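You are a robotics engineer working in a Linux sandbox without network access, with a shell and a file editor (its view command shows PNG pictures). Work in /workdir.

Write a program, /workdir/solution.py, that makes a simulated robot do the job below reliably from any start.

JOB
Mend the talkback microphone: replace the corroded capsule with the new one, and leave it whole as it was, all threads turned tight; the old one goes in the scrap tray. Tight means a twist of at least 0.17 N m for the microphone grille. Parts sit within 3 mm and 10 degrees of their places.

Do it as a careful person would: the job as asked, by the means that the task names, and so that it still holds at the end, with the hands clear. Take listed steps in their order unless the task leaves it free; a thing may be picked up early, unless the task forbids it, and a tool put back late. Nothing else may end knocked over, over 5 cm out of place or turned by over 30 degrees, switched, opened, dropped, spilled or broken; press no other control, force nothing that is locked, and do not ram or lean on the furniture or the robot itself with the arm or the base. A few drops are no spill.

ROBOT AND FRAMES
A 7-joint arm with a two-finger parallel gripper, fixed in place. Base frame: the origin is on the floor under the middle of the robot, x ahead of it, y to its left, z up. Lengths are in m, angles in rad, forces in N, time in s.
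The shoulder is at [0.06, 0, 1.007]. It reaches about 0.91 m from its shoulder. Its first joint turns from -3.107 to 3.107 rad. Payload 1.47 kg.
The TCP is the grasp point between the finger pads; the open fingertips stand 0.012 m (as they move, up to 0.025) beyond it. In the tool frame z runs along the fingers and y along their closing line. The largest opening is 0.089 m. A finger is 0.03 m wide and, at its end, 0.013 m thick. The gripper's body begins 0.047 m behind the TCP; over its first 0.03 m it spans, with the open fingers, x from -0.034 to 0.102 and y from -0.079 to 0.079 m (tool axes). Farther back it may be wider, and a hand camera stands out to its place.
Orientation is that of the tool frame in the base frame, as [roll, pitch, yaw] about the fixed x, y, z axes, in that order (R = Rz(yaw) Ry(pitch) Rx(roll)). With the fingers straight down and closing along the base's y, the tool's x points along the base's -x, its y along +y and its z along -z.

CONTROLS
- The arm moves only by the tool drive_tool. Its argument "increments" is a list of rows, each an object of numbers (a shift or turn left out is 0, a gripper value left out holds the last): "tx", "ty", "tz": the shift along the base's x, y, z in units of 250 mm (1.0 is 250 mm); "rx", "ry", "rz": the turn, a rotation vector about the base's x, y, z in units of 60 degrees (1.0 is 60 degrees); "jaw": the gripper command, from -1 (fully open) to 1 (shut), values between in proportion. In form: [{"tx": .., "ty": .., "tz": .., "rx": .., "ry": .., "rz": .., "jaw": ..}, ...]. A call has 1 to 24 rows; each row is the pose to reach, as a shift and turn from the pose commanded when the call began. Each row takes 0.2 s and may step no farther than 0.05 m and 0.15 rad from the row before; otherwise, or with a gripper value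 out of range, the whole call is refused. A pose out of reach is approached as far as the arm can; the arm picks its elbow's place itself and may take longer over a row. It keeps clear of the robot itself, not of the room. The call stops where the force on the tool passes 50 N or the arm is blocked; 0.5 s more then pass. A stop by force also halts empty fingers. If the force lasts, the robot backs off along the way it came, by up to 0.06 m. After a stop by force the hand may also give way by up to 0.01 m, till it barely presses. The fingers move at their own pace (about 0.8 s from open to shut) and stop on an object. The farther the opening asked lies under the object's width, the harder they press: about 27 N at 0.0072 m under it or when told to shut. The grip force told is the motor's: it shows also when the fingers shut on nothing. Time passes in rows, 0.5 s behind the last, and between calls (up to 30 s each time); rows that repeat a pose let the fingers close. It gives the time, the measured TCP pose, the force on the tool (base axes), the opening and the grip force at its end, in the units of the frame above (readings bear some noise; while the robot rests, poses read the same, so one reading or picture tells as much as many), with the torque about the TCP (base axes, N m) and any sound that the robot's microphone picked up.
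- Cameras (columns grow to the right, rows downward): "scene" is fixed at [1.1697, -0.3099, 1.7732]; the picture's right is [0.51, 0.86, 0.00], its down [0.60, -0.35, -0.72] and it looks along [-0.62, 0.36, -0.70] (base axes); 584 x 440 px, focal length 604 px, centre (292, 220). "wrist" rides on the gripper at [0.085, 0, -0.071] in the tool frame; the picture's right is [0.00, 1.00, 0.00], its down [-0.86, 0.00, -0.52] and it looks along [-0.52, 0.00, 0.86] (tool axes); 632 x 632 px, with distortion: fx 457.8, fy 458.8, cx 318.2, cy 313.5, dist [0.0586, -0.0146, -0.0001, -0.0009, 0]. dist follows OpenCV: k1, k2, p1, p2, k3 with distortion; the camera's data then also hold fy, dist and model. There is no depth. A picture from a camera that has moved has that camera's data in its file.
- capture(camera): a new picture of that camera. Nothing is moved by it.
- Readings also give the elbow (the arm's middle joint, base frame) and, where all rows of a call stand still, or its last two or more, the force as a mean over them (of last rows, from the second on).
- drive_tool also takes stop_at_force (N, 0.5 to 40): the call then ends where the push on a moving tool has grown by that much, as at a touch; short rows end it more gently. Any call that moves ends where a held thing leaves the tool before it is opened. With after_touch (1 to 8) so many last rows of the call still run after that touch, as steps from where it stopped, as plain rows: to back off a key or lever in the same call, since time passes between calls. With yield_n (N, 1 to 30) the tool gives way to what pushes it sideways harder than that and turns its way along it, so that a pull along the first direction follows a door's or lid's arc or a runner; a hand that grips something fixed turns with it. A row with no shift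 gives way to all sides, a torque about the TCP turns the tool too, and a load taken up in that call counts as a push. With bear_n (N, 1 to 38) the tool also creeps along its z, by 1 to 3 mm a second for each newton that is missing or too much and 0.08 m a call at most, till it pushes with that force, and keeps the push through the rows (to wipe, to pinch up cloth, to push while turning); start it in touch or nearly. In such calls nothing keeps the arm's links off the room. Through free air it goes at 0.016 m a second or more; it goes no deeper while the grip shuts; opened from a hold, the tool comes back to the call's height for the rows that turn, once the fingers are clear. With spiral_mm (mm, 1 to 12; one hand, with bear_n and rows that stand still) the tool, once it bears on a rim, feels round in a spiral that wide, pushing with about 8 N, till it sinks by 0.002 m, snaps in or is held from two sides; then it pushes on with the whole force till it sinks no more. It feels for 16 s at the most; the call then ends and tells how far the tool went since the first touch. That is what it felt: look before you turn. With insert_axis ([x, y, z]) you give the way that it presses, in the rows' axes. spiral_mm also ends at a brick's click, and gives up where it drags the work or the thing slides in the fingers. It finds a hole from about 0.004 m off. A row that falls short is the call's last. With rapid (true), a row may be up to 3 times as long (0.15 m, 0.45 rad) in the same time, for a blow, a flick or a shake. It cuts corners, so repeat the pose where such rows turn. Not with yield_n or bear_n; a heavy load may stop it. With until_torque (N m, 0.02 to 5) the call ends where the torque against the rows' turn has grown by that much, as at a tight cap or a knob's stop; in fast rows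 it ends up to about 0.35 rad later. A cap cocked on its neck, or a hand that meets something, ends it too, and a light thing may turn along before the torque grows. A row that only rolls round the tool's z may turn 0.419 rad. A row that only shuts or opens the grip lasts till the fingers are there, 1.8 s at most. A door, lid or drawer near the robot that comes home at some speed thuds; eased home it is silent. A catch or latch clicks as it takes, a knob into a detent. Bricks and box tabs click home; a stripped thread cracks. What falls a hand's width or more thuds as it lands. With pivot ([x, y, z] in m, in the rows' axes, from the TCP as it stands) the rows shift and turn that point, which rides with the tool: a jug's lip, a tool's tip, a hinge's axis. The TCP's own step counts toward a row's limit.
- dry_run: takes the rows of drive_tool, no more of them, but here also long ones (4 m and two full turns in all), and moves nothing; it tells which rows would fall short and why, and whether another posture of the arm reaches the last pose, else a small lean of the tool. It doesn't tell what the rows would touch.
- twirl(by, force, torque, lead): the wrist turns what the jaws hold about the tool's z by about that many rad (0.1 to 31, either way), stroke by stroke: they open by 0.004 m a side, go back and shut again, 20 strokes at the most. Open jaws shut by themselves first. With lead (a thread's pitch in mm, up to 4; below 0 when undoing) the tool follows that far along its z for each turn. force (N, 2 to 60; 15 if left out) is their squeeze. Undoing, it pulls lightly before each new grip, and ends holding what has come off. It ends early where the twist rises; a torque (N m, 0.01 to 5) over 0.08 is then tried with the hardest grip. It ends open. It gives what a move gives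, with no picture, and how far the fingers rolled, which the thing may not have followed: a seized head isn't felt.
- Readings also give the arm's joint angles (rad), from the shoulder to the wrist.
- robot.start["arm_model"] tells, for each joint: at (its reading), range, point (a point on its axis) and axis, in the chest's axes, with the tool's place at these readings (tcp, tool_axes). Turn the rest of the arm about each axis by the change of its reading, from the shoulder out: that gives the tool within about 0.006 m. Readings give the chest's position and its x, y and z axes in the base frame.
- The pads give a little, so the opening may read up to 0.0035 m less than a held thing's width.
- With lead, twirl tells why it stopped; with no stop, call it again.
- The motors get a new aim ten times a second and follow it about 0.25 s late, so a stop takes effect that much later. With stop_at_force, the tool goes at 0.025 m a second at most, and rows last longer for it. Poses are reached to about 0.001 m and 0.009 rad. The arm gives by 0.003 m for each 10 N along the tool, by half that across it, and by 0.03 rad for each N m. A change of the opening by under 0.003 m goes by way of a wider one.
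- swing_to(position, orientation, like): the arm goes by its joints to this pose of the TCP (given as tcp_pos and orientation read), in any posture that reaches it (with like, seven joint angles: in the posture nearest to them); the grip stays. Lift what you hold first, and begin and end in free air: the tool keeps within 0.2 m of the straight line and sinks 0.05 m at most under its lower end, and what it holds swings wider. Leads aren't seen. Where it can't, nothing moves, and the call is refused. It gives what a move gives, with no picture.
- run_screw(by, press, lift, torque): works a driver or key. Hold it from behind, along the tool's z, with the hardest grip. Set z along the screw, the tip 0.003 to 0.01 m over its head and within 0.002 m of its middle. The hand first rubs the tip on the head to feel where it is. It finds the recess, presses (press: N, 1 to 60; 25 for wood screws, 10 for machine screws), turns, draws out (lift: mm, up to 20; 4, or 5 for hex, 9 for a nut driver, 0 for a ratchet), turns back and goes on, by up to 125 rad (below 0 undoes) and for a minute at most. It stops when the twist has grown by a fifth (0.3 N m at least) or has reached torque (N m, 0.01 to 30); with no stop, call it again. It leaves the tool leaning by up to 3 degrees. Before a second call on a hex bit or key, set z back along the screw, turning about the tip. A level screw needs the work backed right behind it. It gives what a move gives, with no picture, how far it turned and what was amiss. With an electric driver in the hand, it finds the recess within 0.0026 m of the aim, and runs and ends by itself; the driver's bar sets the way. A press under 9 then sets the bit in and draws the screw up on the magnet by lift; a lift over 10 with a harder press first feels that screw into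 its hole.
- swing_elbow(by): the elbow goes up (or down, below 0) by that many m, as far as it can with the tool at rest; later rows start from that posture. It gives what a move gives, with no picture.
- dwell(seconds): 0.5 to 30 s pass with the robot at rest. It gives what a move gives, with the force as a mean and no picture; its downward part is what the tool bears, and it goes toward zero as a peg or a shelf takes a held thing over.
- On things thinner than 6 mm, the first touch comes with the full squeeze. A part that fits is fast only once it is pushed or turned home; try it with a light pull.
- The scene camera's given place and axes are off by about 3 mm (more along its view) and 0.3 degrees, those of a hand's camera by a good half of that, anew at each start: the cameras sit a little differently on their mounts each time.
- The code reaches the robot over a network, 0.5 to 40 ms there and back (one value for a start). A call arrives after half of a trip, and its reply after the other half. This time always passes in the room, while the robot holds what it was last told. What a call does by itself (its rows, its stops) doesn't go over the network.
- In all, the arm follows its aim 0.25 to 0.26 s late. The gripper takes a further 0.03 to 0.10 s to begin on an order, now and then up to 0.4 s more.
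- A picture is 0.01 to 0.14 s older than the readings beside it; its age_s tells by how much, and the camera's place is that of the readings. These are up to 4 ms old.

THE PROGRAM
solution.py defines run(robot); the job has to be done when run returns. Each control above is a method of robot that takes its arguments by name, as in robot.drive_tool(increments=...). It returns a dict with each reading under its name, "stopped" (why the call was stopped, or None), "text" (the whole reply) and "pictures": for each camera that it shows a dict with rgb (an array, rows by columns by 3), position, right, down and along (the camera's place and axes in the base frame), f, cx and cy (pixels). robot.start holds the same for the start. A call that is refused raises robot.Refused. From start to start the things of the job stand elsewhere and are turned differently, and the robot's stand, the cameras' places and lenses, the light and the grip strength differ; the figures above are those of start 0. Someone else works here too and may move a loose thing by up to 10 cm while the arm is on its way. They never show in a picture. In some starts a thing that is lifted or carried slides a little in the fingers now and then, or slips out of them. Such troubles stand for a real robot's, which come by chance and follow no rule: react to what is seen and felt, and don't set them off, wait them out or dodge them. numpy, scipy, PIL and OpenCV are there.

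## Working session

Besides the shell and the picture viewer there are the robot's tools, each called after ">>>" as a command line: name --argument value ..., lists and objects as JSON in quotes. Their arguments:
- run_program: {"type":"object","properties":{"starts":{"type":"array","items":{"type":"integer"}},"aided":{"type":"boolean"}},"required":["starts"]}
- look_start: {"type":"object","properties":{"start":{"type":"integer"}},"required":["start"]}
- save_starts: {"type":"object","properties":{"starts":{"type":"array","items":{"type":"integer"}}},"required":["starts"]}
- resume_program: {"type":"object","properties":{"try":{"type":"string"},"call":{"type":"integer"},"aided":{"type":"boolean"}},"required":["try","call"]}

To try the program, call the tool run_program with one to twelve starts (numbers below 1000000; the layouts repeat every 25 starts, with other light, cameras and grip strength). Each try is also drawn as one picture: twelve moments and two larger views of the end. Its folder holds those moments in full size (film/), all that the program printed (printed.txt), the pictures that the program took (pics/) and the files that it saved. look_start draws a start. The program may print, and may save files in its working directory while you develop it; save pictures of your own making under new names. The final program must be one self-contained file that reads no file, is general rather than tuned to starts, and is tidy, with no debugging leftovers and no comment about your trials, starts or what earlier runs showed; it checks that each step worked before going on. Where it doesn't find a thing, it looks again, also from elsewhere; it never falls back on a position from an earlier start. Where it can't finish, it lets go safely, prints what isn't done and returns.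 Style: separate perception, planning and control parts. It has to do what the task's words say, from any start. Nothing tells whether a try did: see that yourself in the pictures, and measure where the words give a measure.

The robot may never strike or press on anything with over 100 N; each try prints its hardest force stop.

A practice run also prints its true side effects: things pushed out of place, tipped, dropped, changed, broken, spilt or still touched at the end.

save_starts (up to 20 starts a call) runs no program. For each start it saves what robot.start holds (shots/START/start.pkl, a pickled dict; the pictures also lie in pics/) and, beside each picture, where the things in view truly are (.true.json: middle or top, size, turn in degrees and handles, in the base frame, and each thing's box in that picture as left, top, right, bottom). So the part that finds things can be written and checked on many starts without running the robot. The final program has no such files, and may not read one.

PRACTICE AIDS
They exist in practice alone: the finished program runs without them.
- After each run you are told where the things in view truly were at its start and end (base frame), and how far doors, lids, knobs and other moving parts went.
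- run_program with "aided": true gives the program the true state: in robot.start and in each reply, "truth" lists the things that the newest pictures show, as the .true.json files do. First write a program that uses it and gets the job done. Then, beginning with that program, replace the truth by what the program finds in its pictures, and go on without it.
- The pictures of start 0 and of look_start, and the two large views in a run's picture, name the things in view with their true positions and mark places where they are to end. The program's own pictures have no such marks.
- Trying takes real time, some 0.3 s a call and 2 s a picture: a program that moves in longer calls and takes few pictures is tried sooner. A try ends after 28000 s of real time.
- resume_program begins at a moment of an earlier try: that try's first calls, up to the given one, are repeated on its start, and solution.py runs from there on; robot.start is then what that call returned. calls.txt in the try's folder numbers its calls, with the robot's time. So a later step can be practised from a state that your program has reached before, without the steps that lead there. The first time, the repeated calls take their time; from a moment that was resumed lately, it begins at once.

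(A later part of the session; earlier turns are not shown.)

```bash
cd /workdir && wc -l src/*.py dev/hook.py && cat src/a_head.py && cat src/i_plan.py
```

```text
  159 src/a_head.py
  108 src/b_view.py
  108 src/c_edges.py
  132 src/d_marks.py
  192 src/e_solids.py
   97 src/f_survey.py
   34 src/g_calib.py
  341 src/i_plan.py
  530 src/j_control.py
  335 src/k_job.py
   63 dev/hook.py
 2099 total
"""Replace the capsule of the talkback microphone.

The file has four parts: perception (pictures to poses), planning (poses to
hand placements and routes), control (moves, grips and their checks) and the
job, which strings them together.  Lengths are in metres, angles in radians.
"""
import itertools
from collections import Counter
from dataclasses import dataclass
from functools import cached_property, partial

import cv2
import numpy as np
from scipy import ndimage
from scipy.optimize import least_squares
from scipy.spatial.transform import Rotation

UP = np.array([0.0, 0.0, 1.0])

# The bench and the parts.  Heights on a part count from its own foot.
BENCH = 0.760
BASE_RADIUS = 0.062
BASE_TOP = BENCH + 0.011
SOCKET_TOP = BENCH + 0.105
NECK_RADIUS = 0.015
SOCKET_HOLES = np.array([[0.0045, 0, 0], [-0.002, 0.0045, 0], [-0.002, -0.0045, 0]])
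SOCKET_HOLE_RADIUS = 0.0021
SOCKET_DOT = np.array([0.01255, 0, 0])
DOT_RADIUS = 0.0017
CAPSULE_LENGTH = 0.041
CAPSULE_DOTS = [(0.0134, 0.0107), (0.0337, 0.0136)]
GRILLE_FOOT = BENCH + 0.094
GRILLE_TOP = GRILLE_FOOT + 0.0605
THREAD_START = GRILLE_FOOT + 0.003
THREAD_ANGLE = 6 * np.pi
PIN_LENGTH = 0.008
PIN_RING = 0.005
CAPSULE_FOOT = SOCKET_TOP - PIN_LENGTH
FACE_RADIUS = 0.0121
FACE_RING = 0.00724
FACE_HOLE_RADIUS = 0.002
BLOCK_FOOT = BENCH + 0.006
BLOCK_TOP = BENCH + 0.014
TRAY_SIZE = (0.090, 0.100)
TRAY_RIM = BENCH + 0.026
TRAY_FLOOR = BENCH + 0.004
CARD_CORNERS = np.array([[0, -0.075, 0.003], [0, 0.075, 0.003], [0.054, 0.075, 0.087], [0.054, -0.075, 0.087]])

# The robot.
SHOULDER = np.array([0.06, 0.0, 1.007])
ARM_LENGTH = 0.649
WRIST_LENGTH = 0.247
WRIST_OFFSET = 0.076
FULL_OPENING = 0.089


def unit(v):
    v = np.asarray(v, float)
    return v / np.linalg.norm(v, axis=-1, keepdims=True)


def wrap(angle):
    return (angle + np.pi) % (2 * np.pi) - np.pi


def level(angle):
    """Horizontal unit vector(s) at this bearing."""
    angle = np.asarray(angle, float)
    return np.stack([np.cos(angle), np.sin(angle), np.zeros_like(angle)], -1)


def bearing(v):
    return np.arctan2(v[1], v[0])


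def at_height(point, z):
    return np.array([point[0], point[1], z])


def flat_distance(a, b):
    return float(np.hypot(a[0] - b[0], a[1] - b[1]))


def angle_between(a, b):
    return float(np.arccos(np.clip(unit(a) @ unit(b), -1, 1)))


def turn(vector):
    return Rotation.from_rotvec(vector).as_matrix()


@dataclass
class Pose:
    """A frame: its origin, and its axes as the columns of a matrix."""
    origin: np.ndarray
    axes: np.ndarray

    @staticmethod
    def along(origin, axis=UP, mark=0.0):
        """A frame whose z is `axis`; standing upright, its x has the bearing `mark`."""
        swing = np.cross(UP, axis)
        swing = unit(swing) if np.linalg.norm(swing) > 1e-9 else level(0.0)
        return Pose(np.array(origin, float), turn(swing * angle_between(UP, axis)) @ turn(mark * UP))

    @property
    def axis(self):
        return self.axes[:, 2]

    @property
    def tilt(self):
        return angle_between(self.axis, UP)

    def __call__(self, local):
        return self.origin + np.asarray(local) @ self.axes.T

    def __mul__(self, other):
        return Pose(self(other.origin), self.axes @ other.axes)

    def inverse(self):
        return Pose(-self.origin @ self.axes, self.axes.T)

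    def shifted(self, shift):
        return Pose(self.origin + shift, self.axes)

    def turned(self, vector, pivot):
        matrix = turn(vector)
        return Pose(pivot + matrix @ (self.origin - pivot), matrix @ self.axes)


@dataclass
class Solid:
    """A turned part, as convex pieces that are lists of (height, radius)."""
    pieces: list
    waist: float
    width: float
    lying_tilt: float

    def rings(self, piece, count):
        spokes = level(np.arange(count) * 2 * np.pi / count)
        return np.concatenate([z * UP + radius * spokes for z, radius in piece])

    def skin(self, count=24):
        return np.concatenate([self.rings(piece, count) for piece in self.pieces + [[(0.0, PIN_RING)]]])

    def resting(self, pose, spot):
        """The part, turned as in `pose`, with its waist over the spot and its lowest point on it."""
        waist = pose(self.waist * UP)
        return pose.shifted(spot - at_height(waist, pose(self.skin())[:, 2].min()))


GRILLE = Solid([[(0.0003, 0.0191), (0.011, 0.0195)],
                [(0.011, 0.0197), (0.0155, 0.0225), (0.021, 0.0245), (0.0285, 0.0256), (0.0352, 0.0256)]
                + [(0.0354 + 0.0251 * np.sin(a), 0.0251 * np.cos(a)) for a in np.radians([15, 30, 45, 60, 75, 89])]],
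               waist=0.032, width=0.0512, lying_tilt=np.radians(90))
GRILLE_RIM = (0.0352, 0.025)
CAPSULE = Solid([[(0.008, 0.0105), (0.0245, 0.0105)],
                 [(0.0245, 0.0135), (0.0395, 0.0135), (0.041, 0.0125)]],
                waist=0.032, width=0.027, lying_tilt=np.radians(80))


# --------------------------------------------------------------------------
# Planning
# --------------------------------------------------------------------------

ROLL_MARGIN = 0.5
APPROACH = 0.045
OVERVIEW_HEIGHT = BENCH + 0.34
HEADINGS = np.radians(np.arange(0, 360, 10))
SWINGS = turn(HEADINGS[:, None] * UP)


def hand_pose(point, heading, lean=0.0):
    """Fingers down, the camera looking along `heading`; a lean tips the fingers that way."""
    return Pose(np.array(point, float), turn(heading * UP) @ turn([0, -lean, 0]) @ np.diag([-1.0, 1.0, -1.0]))


def heading_of(tool):
    return bearing(np.cross(tool.axes[:, 1], UP))


def lean_of(tool):
    return float(np.arctan2(tool.axis @ level(heading_of(tool)), -tool.axis[2]))


def outward(point):
    return bearing(point - SHOULDER)


def roll_of(tool):
    """The heading as seen from the arm, 0 to 2 pi; the last joint's stop lies at both ends."""
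    return (heading_of(tool) - outward(tool([0, 0, -WRIST_LENGTH]))) % (2 * np.pi)


def reach_left(tool):
    wrist = tool([0, 0, -WRIST_LENGTH]) - SHOULDER
    along = wrist @ tool.axis
    across = np.linalg.norm(wrist - along * tool.axis)
    return ARM_LENGTH - np.hypot(along, across - WRIST_OFFSET)


def hand_boxes(opening):
    """Boxes (lowest and highest corner, in the tool's frame) that hold the hand; the fingers come first."""
    half = opening / 2
    tip = 0.025 - 0.013 * (opening / FULL_OPENING) ** 2
    return np.array([[[-0.015, half, -0.02], [0.015, half + 0.014, tip]],
                     [[-0.015, -half - 0.014, -0.02], [0.015, -half, tip]],
                     [[-0.018, half, -0.047], [0.018, half + 0.035, -0.015]],
                     [[-0.018, -half - 0.035, -0.047], [0.018, -half, -0.015]],
                     [[-0.034, -0.079, -0.077], [0.102, 0.079, -0.047]],
                     [[-0.045, -0.06, -0.13], [0.115, 0.06, -0.077]],
                     [[-0.06, -0.06, -0.30], [0.06, 0.06, -0.13]]])


def corners_of(boxes):
    picks = np.array(list(itertools.product((0, 1), repeat=3)))
    return boxes[:, picks, np.arange(3)]


def finger_mask(view, tool, opening):
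    """The pixels that the fingers cover."""
    mask = np.zeros(view.shade.shape, np.uint8)
    for corners in corners_of(hand_boxes(opening)[:4]):
        cv2.fillConvexPoly(mask, cv2.convexHull(view.project(tool(corners)).astype(np.int32)), 1)
    return cv2.dilate(mask, np.ones((15, 15))) > 0


def lattice(low, high, step=0.01):
    sides = [np.linspace(a, b, int(np.ceil((b - a) / step)) + 1) for a, b in zip(low, high)]
    return np.stack(np.meshgrid(*sides), -1).reshape(-1, 3)


def microphone_shape(foot):
    """Points on the bare microphone."""
    rings = [(BASE_TOP, radius) for radius in (0.035, 0.05, BASE_RADIUS)]
    rings += [(z, 0.02) for z in np.arange(BASE_TOP, GRILLE_FOOT, 0.01)]
    rings += [(SOCKET_TOP, radius) for radius in (0.006, NECK_RADIUS)]
    return np.concatenate([at_height(foot, z) + radius * level(np.arange(24) * np.pi / 12) for z, radius in rings])


def block_shape(block):
    return np.concatenate([at_height(block, BLOCK_TOP) + radius * level(HEADINGS) for radius in (0.012, 0.022, 0.032)])


def card_shape(card):
    """Points on the card and in the wedge of its struts."""
    points = lattice([0, -0.075, 0], [0.11, 0.075, 0.09])
    return card(points[np.abs(points[:, 2] - 0.09 * (1 - np.abs(points[:, 0] / 0.055 - 1))) < 0.008])


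def overhang_shape(card):
    """Points that wall off the air over the rear of the bench, where a lamp hangs."""
    return card(lattice([0.16, -0.2, 0.28], [0.22, 0.5, 0.5], 0.03))


def tray_shape(tray):
    half = np.array([*TRAY_SIZE, 0]) / 2
    points = lattice(-half, half, 0.007)
    return tray(points[(np.abs(points[:, :2]) > half[:2] - 0.001).any(1)] + (TRAY_RIM - BENCH) * UP)


class Room:
    """What the hand has to keep off: the bench, and things given as points on their surfaces."""

    def __init__(self, shapes, barred):
        self.points = np.concatenate([np.full((1, 3), 10.0), *shapes])
        self.barred = barred

    def clearance(self, tool, opening, cargo=None):
        """The least gap round the hand and, if given, round the points that it carries."""
        boxes = hand_boxes(opening)
        if cargo is not None:
            boxes = np.concatenate([boxes, [[cargo.min(0), cargo.max(0)]]])
        local = tool.inverse()(self.points)[:, None]
        gaps = np.maximum(np.maximum(boxes[:, 0] - local, local - boxes[:, 1]), 0)
        return np.sqrt((gaps ** 2).sum(2).min())

    def cost(self, tool, opening):
        """How awkward it is to have the hand here; infinite where it can't be."""
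        reach, roll = reach_left(tool), roll_of(tool)
        if reach < 0.004 or not ROLL_MARGIN - 0.01 < roll < 2 * np.pi - ROLL_MARGIN + 0.01:
            return np.inf
        if any(flat_distance(tool.origin, other.origin) < 0.02 and abs(tool.origin[2] - other.origin[2]) < 0.06
               and np.abs(tool.axes - other.axes).max() < 0.3 for other in self.barred):
            return np.inf
        heights = tool(corners_of(hand_boxes(opening)))[..., 2].min(1) - BENCH
        gap = min(self.clearance(tool, opening), heights[4:].min())
        if gap < 0.004 or heights.min() < 0.002:
            return np.inf
        return 100 * max(0.02 - gap, 0) + 40 * max(0.03 - reach, 0) + abs(lean_of(tool))


class World:
    """What is known of the bench and of the things on it."""

    def __init__(self):
        self.foot = self.socket = self.tray = self.card = self.block = self.bench = None
        self.grille = Part('grille', GRILLE, grille_edges, mesh_map, GRILLE_FOOT)
        self.old = Part('corroded capsule', CAPSULE, old_capsule_edges, brown_map, CAPSULE_FOOT)
        self.new = Part('new capsule', CAPSULE, new_capsule_edges, blue_map, CAPSULE_FOOT)
        self.parts = (self.grille, self.old, self.new)
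        self.barred = []

    def room(self, without=None):
        things = ((microphone_shape, self.foot), (tray_shape, self.tray), (block_shape, self.block),
                  (card_shape, self.card), (overhang_shape, self.card))
        shapes = [shape(place) for shape, place in things if place is not None]
        shapes += [part.pose(part.solid.skin()) for part in self.parts if part.pose and part is not without]
        return Room(shapes, self.barred)

    def mounted(self, part):
        """Whether the part sits on top of the microphone, fast or not."""
        return bool(part.pose) and flat_distance(part.waist, self.foot) < 0.02 and part.waist[2] > SOCKET_TOP

    @property
    def threaded(self):
        """Whether the grille's collar is down on its thread."""
        return self.mounted(self.grille) and self.grille.pose.origin[2] < THREAD_START + 0.0025

    def scrapped(self, part):
        if not (part.pose and self.tray):
            return False
        x, y, z = np.abs(self.tray.inverse()(part.waist))
        return x < TRAY_SIZE[0] / 2 - 0.004 and y < TRAY_SIZE[1] / 2 - 0.004 and z < 0.045

    def move_microphone(self, foot):
        shift = at_height(foot, BENCH) - self.foot
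        for part in filter(self.mounted, self.parts):
            part.pose = part.pose.shifted(shift)
        self.socket = self.socket and self.socket.shifted(shift)
        self.foot = self.foot + shift

    def rest_spots(self, without):
        things = [part.pose.origin for part in self.parts if part.pose and part is not without]
        things += [] if self.block is None else [self.block]
        things += [] if self.tray is None else [self.tray.origin]
        return rest_spots(self.bench, things, self.foot)


def turning_cost(start, goal):
    return 0.05 * abs(roll_of(goal) - roll_of(start))


def cheapest(options, room, opening, start, least=np.inf):
    """The best of these (extra cost, tool pose) and its whole cost; no pose if none is cheaper than `least`."""
    best = None
    for cost, tool in options:
        if cost < least:
            cost += turning_cost(start, tool)
        if cost < least:
            cost += room.cost(tool, opening)
            if cost < least:
                best, least = tool, cost
    return least, best


def grasps(part, room, opening):
    """(cost, tool pose) of the ways to take a part by its waist, the fingers closing square to its axis."""
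    tilt = part.pose.tilt
    if tilt < 0.2:
        ways = itertools.product(HEADINGS, (0, -0.2, -0.4, -0.6))
    elif tilt > np.pi - 0.2:
        ways = itertools.product(HEADINGS, (0, -0.4, -0.8))
    else:
        ways = itertools.product(bearing(part.pose.axis) + np.array([0, np.pi]), np.arange(-11, 6) / 10)
    fingers = corners_of(hand_boxes(part.solid.width)[:2])
    options = []
    for heading, lean in ways:
        tool = hand_pose(part.waist, heading, lean)
        tool = tool.shifted(-0.010 * tool.axis)
        floor = part.pose(part.solid.skin())[:, 2].min()
        tool = tool.shifted(max(floor + 0.004 - tool(fingers)[..., 2].min(), 0) * UP)
        if reach_left(tool.shifted(APPROACH * UP)) > 0.004:
            options.append((room.cost(tool, opening), tool))
    return sorted((option for option in options if option[0] < np.inf), key=lambda option: option[0])


def placements(solid, held, spot, tilt):
    """Tool poses that rest a held part on the spot with its axis at this tilt."""
    slant = np.arctan2(-held.axis[0], -held.axis[2])
    for lean in {round(wrap(slant - tilt), 4), round(wrap(slant + tilt), 4)}:
        if abs(lean) < 1.15:
            tool = (solid.resting(hand_pose(spot, 0, lean) * held, spot) * held.inverse()).shifted(-spot)
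            yield from (Pose(spot, swing) * tool for swing in SWINGS)


def plan_transfer(part, room, opening, goals, start):
    """The cheapest grasp, and the tool pose in which the part is then at one of its goals; or None.

    `goals(held)` yields (extra cost, tool pose) for a part that sits as `held` in the tool's frame.
    """
    best, least = None, np.inf
    for cost, grasp in grasps(part, room, opening):
        if cost >= least:
            break
        cost += turning_cost(start, grasp)
        more, goal = cheapest(goals(grasp.inverse() * part.pose), room, opening, grasp, least - cost)
        if goal:
            best, least = (grasp, goal), cost + more
    return best


def plan_look(point, distance, room, opening, start, headings):
    """A tool pose whose camera sees the point from `distance` before the fingers, or None."""
    options = []
    for short, lean, heading in itertools.product((0, 0.04), (0, -0.2, 0.2, -0.4, 0.4, -0.6), headings):
        tool = hand_pose(point - short * level(heading), heading, lean)
        options.append((10 * short, tool.shifted(-distance * tool.axis)))
    return cheapest(options, room, opening, start)[1]


def plan_hover(over, room, opening, cargo):
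    """A pose near `over` from which the camera sees past the held part to where it is to go."""
    ahead = over.shifted(0.033 * level(heading_of(over)))
    for lean in (0, 0.15, -0.15, 0.3, -0.3):
        tool = ahead.turned(-lean * ahead.axes[:, 1], over.origin)
        if reach_left(tool) > 0.004 and room.clearance(tool, opening, cargo) > 0.004:
            return tool
    return over


def within_reach(point):
    return 0.3 < flat_distance(point, SHOULDER) < 0.78


def plan_overview(point):
    """A high pose, short of the point, from which the camera sees the bench round it."""
    away = outward(point)
    radius = np.clip(flat_distance(point, SHOULDER) - 0.1, 0.33, 0.52)
    return hand_pose(at_height(SHOULDER, OVERVIEW_HEIGHT) + radius * level(away), away - ROLL_MARGIN - 0.1)


def plain_posture(tool):
    """Joint angles near those that reach this pose with the elbow up and the shoulder untwisted."""
    return [float(outward(tool.origin)), 0.1, 0.0, 1.6, 0.0, 1.5, float(np.pi - roll_of(tool))]


def rest_spots(bench, things, microphone, count=12):
    """Bare places on the bench for a loose part: near the microphone, far from edges and other things."""
    cells = (slice(None, None, 3),) * 2
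    points, room, inland = bench.plan.points[cells], bench.room[cells], bench.inland[cells]
    way = np.linalg.norm(points - microphone, axis=2)
    crowd = np.min([np.linalg.norm((points - thing)[..., :2], axis=2) for thing in things] + [way], 0)
    stretch = np.linalg.norm((points - SHOULDER)[..., :2], axis=2)
    cost = (way + 3 * np.maximum(0.045 - room, 0) + 1.5 * np.maximum(0.12 - inland, 0)
            + 3 * np.maximum(0.105 - crowd, 0) + 3 * np.maximum(stretch - 0.66, 0))
    cost[(room < 0.028) | (crowd < 0.075) | (way < 0.095) | (stretch > 0.71) | (stretch < 0.33)] = np.inf
    spots = []
    while len(spots) < count and cost.min() < np.inf:
        best = np.unravel_index(cost.argmin(), cost.shape)
        spots.append((10 * cost[best], points[best]))
        cost[np.linalg.norm(points - points[best], axis=2) < 0.03] = np.inf
    return [(cost - spots[0][0], spot) for cost, spot in spots]


def glide(start, goal, spin, step):
    """Poses from start to goal, a row apart, on an arc round the shoulder; the heading changes by `spin`."""
    rest = Rotation.from_matrix((turn(spin * UP) @ start.axes).T @ goal.axes).as_rotvec()
    sweep = wrap(outward(goal.origin) - outward(start.origin))
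    radii = [flat_distance(pose.origin, SHOULDER) for pose in (start, goal)]
    length = np.linalg.norm([sweep * max(radii), radii[1] - radii[0], goal.origin[2] - start.origin[2]])
    count = max(1, int(np.ceil(max(length / step, np.hypot(abs(spin) + abs(rest[2]), np.hypot(*rest[:2])) / 0.12))))
    poses = []
    for t in np.arange(1, count + 1) / count:
        place = SHOULDER + (radii[0] + t * (radii[1] - radii[0])) * level(outward(start.origin) + t * sweep)
        poses.append(Pose(at_height(place, start.origin[2] + t * (goal.origin[2] - start.origin[2])),
                          turn(t * spin * UP) @ start.axes @ turn(t * rest)))
    return poses


def plan_routes(start, roll, goal, room, opening, cargo, step):
    """Ways to the goal, the best first: (poses up and across, poses down).  `roll` is the start's.

    Each goes no higher than it takes to clear things; the later ones draw the arm in for the crossing.
    """
    wrists = [outward(pose([0, 0, -WRIST_LENGTH])) for pose in (start, goal)]
    spin = roll_of(goal) - roll + wrap(wrists[1] - wrists[0])
    hull = corners_of(hand_boxes(opening)).reshape(-1, 3)
    if cargo is not None:
        hull = np.concatenate([hull, cargo])
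    ends = min(room.clearance(pose, opening, cargo) for pose in (start, goal))
    near = flat_distance(start.origin, goal.origin) < 0.02 and abs(spin) < 0.2
    margin = 0.012 if cargo is None else 0.025
    makeshifts = []
    for inward in (0, 0.04, 0.08, 0.14):
        for rise in np.arange(0, 0.2, 0.01):
            height = max(start.origin[2], goal.origin[2]) + rise
            first, second = (Pose(at_height(pose.origin - inward * level(outward(pose.origin)), height), pose.axes)
                             for pose in (start, goal))
            up, across, down = glide(start, first, 0, step), glide(first, second, spin, step), glide(second, goal, 0, 0.005)
            gap = min(room.clearance(pose, opening, cargo) for pose in across)
            low = min(pose(hull)[:, 2].min() for pose in across) - BENCH
            squeeze = min(room.clearance(pose, opening, cargo) for pose in glide(start, first, 0, 0.01) + down[::2])
            shortfalls = [min(margin, ends if near else 1) - gap, 0 if near else 0.035 - low, min(0.004, ends) - squeeze,
                          min(0.003, reach_left(start)) - min(map(reach_left, up + across + down[::3]))]
            fault = np.maximum(shortfalls, 0).sum()
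            if fault < 1e-4:
                yield up + across, down
                break
            makeshifts.append((fault, (up + across, down)))
    yield from (route for fault, route in sorted(makeshifts, key=lambda item: item[0])[:2] if fault < 0.008)
```

```bash
cd /workdir && cat src/k_job.py
```

```text
# --------------------------------------------------------------------------
# The job
# --------------------------------------------------------------------------

STROKE = 2 * (np.pi - ROLL_MARGIN) - 0.1
STEADYING_PRESS = 6
TIGHT = 0.24
ATTEMPTS = 6


class Job:
    """Does whichever step is due, judged by the state of things, till none is left."""

    def __init__(self, robot):
        self.world = World()
        self.hand = Hand(robot, self.world)
        self.scout = Scout(self.hand, self.world)
        self.arm = self.hand.arm
        self.capsule_home = self.tight = self.jammed = False
        self.turned_in = THREAD_ANGLE

    def due(self):
        """The steps that can be done now, the most pressing first, with the part that each is about."""
        world = self.world
        grille, old, new = world.parts
        if not world.bench:
            return [(self.survey, None)]
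        if self.hand.part:
            return [(self.put_aside, self.hand.part)]
        steps = [(self.scout.search, part) for part in world.parts if not part.pose]
        if world.mounted(grille) and (self.jammed or not (self.capsule_home and world.threaded)):
            steps.append((self.take_off, grille))
        if old.pose and not world.scrapped(old) and not (world.mounted(old) and world.mounted(grille)):
            steps.append((self.scrap, old))
        if new.pose and not (self.capsule_home or world.mounted(grille) or world.mounted(old)):
            steps.append((self.plug_in, new) if new.pose.tilt < 0.2 else (self.stand_up, new))
        if self.capsule_home and grille.pose and not world.mounted(grille):
            steps.append((self.put_on, grille) if grille.pose.tilt < 0.2 else (self.stand_up, grille))
        if self.capsule_home and world.threaded and not (self.tight or self.jammed):
            steps.append((self.screw_tight, grille))
        return steps

    def run(self):
        attempts = Counter()
        while steps := [step for step in self.due() if attempts[step] < ATTEMPTS]:
            action, part = steps[0]
            attempts[action, part] += 1
            try:
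                action(part)
            except Trouble as trouble:
                self.recover(trouble)
            if self.capsule_home and 'pop' in self.arm.heard:
                self.capsule_home = self.tight = False
        self.finish()

    def recover(self, trouble):
        print(f'Trouble: {trouble}')
        try:
            if self.hand.part and not self.arm.grip_width:
                self.hand.lose()
            self.hand.back_off()
        except Dropped as drop:
            self.recover(drop)
        except Trouble as more:
            print(f'Trouble: {more}')

    def finish(self):
        """Empty the hand, rise clear and tell what isn't done."""
        try:
            if self.hand.part:
                self.arm.feel((BENCH - self.arm.tool.origin[2]) * UP, 3, 0.003)
                self.hand.let_go()
            self.hand.back_off()
            self.arm.feel(0.03 * UP, 12, 0.005)
        except Trouble as trouble:
            self.recover(trouble)
        for done, task in ((self.world.scrapped(self.world.old), 'the corroded capsule is not in the scrap tray'),
                           (self.capsule_home, 'the new capsule is not fitted'),
                           (self.tight, 'the grille is not screwed on tight')):
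            if not done:
                print(f'Not done: {task}.')

    def survey(self, _):
        self.arm.open_to(FULL_OPENING)
        self.scout.survey()

    # Taking and putting down.

    def fetch(self, part, goals):
        """Take the part so that it can be brought to one of the goals; returns the tool's pose there."""
        opening = part.solid.width + 0.022
        plan = plan_transfer(part, self.world.room(part), opening, goals, self.arm.tool)
        if not plan:
            raise Trouble(f'there is no way to take the {part.name}')
        grasp, goal = plan
        planned = part.waist
        self.arm.open_to(opening)
        self.hand.go(grasp.shifted(APPROACH * UP))
        self.scout.confirm(part)
        self.hand.reach_down(grasp.shifted(part.waist - planned))
        self.hand.close_on(part)
        self.pull_clear(part)
        return goal

    def pull_clear(self, part):
        """Lift the gripped part straight up; where it catches, or the microphone comes along, set it back."""
        arm, start = self.arm, self.arm.tool
        pull = 8 if part is self.world.grille else 20
        if arm.feel(0.012 * UP, pull, 0.002) or arm.wrench(2)[0][2] < -3.5 or arm.feel(0.04 * UP, 8, 0.004):
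            arm.feel(start.origin - arm.tool.origin, 12, 0.002)
            self.hand.let_go()
            raise Stuck(f'the {part.name} does not come free')

    def resting_places(self, part, tilt=0.0):
        """Goals that rest the part on a bare piece of the bench."""
        spots = self.world.rest_spots(part)
        return lambda held: ((cost, tool) for cost, spot in spots for tool in placements(part.solid, held, spot, tilt))

    def put_down(self, goals):
        """Put the held part down at the best of these goals, and check that it stays."""
        part = self.hand.part
        goal = cheapest(goals(self.hand.held), self.world.room(), part.solid.width + 0.018, self.arm.tool)[1]
        if not goal:
            raise Trouble(f'there is no place for the {part.name}')
        self.hand.set_down(goal)
        self.scout.confirm(part)

    def put_aside(self, part):
        upright, lying = self.resting_places(part), self.resting_places(part, part.solid.lying_tilt)
        self.put_down(lambda held: itertools.chain(upright(held), ((cost + 20, tool) for cost, tool in lying(held))))

    def stand_up(self, part):
        self.fetch(part, self.resting_places(part))
        self.put_aside(part)

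    # The steps of the repair.

    def grip_grille(self, roll):
        """Grip the grille where it sits on the microphone, the last joint at this roll, and press it down."""
        arm, world = self.arm, self.world
        grasp = hand_pose(at_height(world.foot, THREAD_START + GRILLE.waist + 0.007), outward(world.foot) + roll)
        arm.open_to(GRILLE.width + 0.014)
        if arm.tool.origin[2] > grasp.origin[2] + 0.02:
            self.hand.go(grasp.shifted(APPROACH * UP))
            self.hand.reach_down(grasp)
        else:
            arm.twist(roll - arm.roll, 0, 0.4)
            arm.settle(grasp)
        if not arm.shut_on(GRILLE.width):
            raise Trouble('the fingers missed the grille')
        arm.press(STEADYING_PRESS)

    def take_off(self, grille):
        """Unscrew the grille and stand it on the bench."""
        self.tight = False
        try:
            if self.world.threaded or self.turned_in > 0:
                self.unscrew()
                grille.pose = Pose.along(at_height(self.world.foot, THREAD_START))
                self.hand.take_over(grille)
                self.turned_in = max(self.turned_in, 0)
                self.pull_clear(grille)
            else:
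                self.fetch(grille, self.resting_places(grille))
        except Stuck:
            self.turned_in += STROKE
            raise
        self.jammed, self.turned_in = False, 0
        self.put_aside(grille)

    def unscrew(self):
        """Turn the grille back past the start of its thread, or till it binds; ends holding it.

        A grille that only rests on the neck binds when turned back, so a loose one is first turned in a little.
        """
        self.scout.over_microphone()
        limit = 0.6
        if not (self.jammed or self.turned_in >= THREAD_ANGLE):
            self.grip_grille(ROLL_MARGIN + 1.5)
            limit = 0.6 if self.turn_grille(-1.4, 0.14, until_torque=0.15) else 0.2
        while self.turned_in > -1.5:
            self.grip_grille(ROLL_MARGIN + 0.05)
            if self.turn_grille(STROKE, 0.4, until_torque=limit):
                break
            limit = 0.2
        self.arm.drive([row(0.002 * UP)])

    def turn_grille(self, angle, step, **options):
        """Turn the gripped grille and keep count; returns why the turn stopped early, if it did."""
        before = self.arm.roll
        stopped = self.arm.twist(angle, STEADYING_PRESS, step, **options)
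        self.turned_in -= self.arm.roll - before
        return stopped

    def scrap(self, old):
        """Pull the corroded capsule out, or pick it up, and lay it in the tray."""
        world, tilt = self.world, old.pose.tilt

        def in_tray(held):
            return ((0, tool) for tool in placements(CAPSULE, held, at_height(world.tray.origin, TRAY_FLOOR), tilt))

        if not world.tray:
            self.scout.find_tray()
        self.fetch(old, in_tray)
        self.scout.find_tray()
        self.put_down(in_tray)

    def plug_in(self, new):
        """Push the new capsule home, red dot over red dot."""
        arm, hand, world = self.arm, self.hand, self.world

        def home(held):
            return world.socket.shifted(-PIN_LENGTH * UP) * held.inverse()

        if not world.mounted(new):
            self.scout.measure_socket()
        self.scout.measure_new()
        self.fetch(new, lambda held: [(0, home(held))])
        for attempt in range(4):
            view = self.hover(lambda: home(hand.held).shifted((PIN_LENGTH + 0.015) * UP))
            if not self.scout.sight_socket(view):
                continue
            self.measure_held(view)
            hand.go(home(hand.held).shifted((PIN_LENGTH + 0.008) * UP))
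            self.measure_held(hand.eyes.wrist())
            if self.push_home(home(hand.held), feel_round=attempt > 0):
                break
            hand.lift(0.02)
        else:
            raise Trouble('the new capsule does not go home')
        hand.let_go()
        hand.lift(0.05)
        self.scout.confirm(new)
        if new.pose.origin[2] > CAPSULE_FOOT + 0.002:
            raise Trouble('the new capsule stands too high')
        self.capsule_home = True

    def hover(self, over):
        """Bring the held part next to `over()`, and measure the microphone from there; returns the picture."""
        hand = self.hand
        for _ in range(3):
            hand.go(plan_hover(over(), self.world.room(), self.arm.opening, hand.cargo))
            view = hand.eyes.wrist()
            if self.scout.sight_microphone(view):
                return view
        raise Trouble('the microphone does not show clearly')

    def measure_held(self, view):
        hand, tool = self.hand, self.arm.tool
        if hand.part is self.world.grille:
            hand.held = measure_held(view, hand.part, tool, hand.held) or hand.held
        elif found := measure_capsule(view, tool * hand.held):
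            hand.held = tool.inverse() * found[0]

    def push_home(self, home, feel_round):
        """Push the held capsule's pins into the socket; tells whether it snapped in."""
        arm = self.arm
        arm.heard = ''
        arm.settle(home.shifted((PIN_LENGTH + 0.002) * UP), self.hand.held.origin, 0.0005)
        arm.feel(-(PIN_LENGTH + 0.008) * UP, 14, 0.001)
        if 'snap' not in arm.heard and feel_round:
            arm.press(12, spiral_mm=3, insert_axis=[0, 0, -1])
        snapped = arm.heard.rfind('snap') > arm.heard.rfind('pop')
        arm.heard = ''
        return snapped

    def put_on(self, grille):
        """Lower the grille over the capsule till it rests on the start of its thread."""
        arm, hand, world = self.arm, self.hand, self.world

        def seats(held):
            return ((0, tool) for tool in placements(GRILLE, held, at_height(world.foot, THREAD_START), 0))

        def seat():
            part = Pose.along(at_height(world.foot, THREAD_START))
            pose = planned * hand.held
            upright = planned.turned(np.cross(pose.axis, UP), pose.origin)
            return upright.shifted(part.origin - pose.origin)

        planned = self.fetch(grille, seats)
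        clear = CAPSULE_FOOT + CAPSULE_LENGTH - THREAD_START
        for _ in range(3):
            self.measure_held(self.hover(lambda: seat().shifted((clear + 0.018) * UP)))
            hand.go(seat().shifted((clear + 0.012) * UP))
            if self.lower_collar(seat(), clear):
                break
            hand.lift(clear + 0.01)
        else:
            raise Trouble('the grille does not go down to its thread')
        hand.let_go(0.014)
        hand.lift(0.05)
        self.scout.confirm(grille)

    def lower_collar(self, seat, clear):
        """Feel the held grille down past the capsule; tells whether the neck is well inside its collar."""
        arm = self.arm
        for height, below in ((clear + 0.003, 0.011), (0.011, -0.006)):
            arm.settle(seat.shifted(height * UP), self.hand.held.origin, 0.0005)
            if arm.feel((below - height) * UP, 3, 0.001 if below < 0 else 0.002):
                break
        return arm.tool.origin[2] < seat.origin[2] + 0.007

    def screw_tight(self, grille):
        """Run the grille down its thread, tighten it, and check that it sits flush."""
        arm = self.arm
        for _ in range(int(np.ceil(THREAD_ANGLE / STROKE)) + 2):
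            self.grip_grille(2 * np.pi - ROLL_MARGIN - 0.05)
            if self.turn_grille(-STROKE, 0.14, until_torque=0.15) and self.nip_up():
                break
        else:
            self.jammed = True
            raise Trouble('the grille does not take its thread')
        arm.open_to(GRILLE.width + 0.02)
        self.hand.lift(0.055)
        self.scout.confirm(grille)
        if grille.pose.origin[2] > GRILLE_FOOT + 0.0018 or self.turned_in < THREAD_ANGLE / 2:
            self.jammed = True
            raise Trouble('the grille is tight but not flush')
        self.tight, self.turned_in = True, THREAD_ANGLE

    def nip_up(self):
        """Turn on in small steps till the twist is that of a tight thread; tells whether it got there."""
        for _ in range(12):
            if self.arm.roll < 0.3:
                break
            self.turn_grille(-0.05, 0.025)
            if self.arm.wrench()[1][2] > TIGHT:
                return True
        return False


def run(robot):
    Job(robot).run()
```

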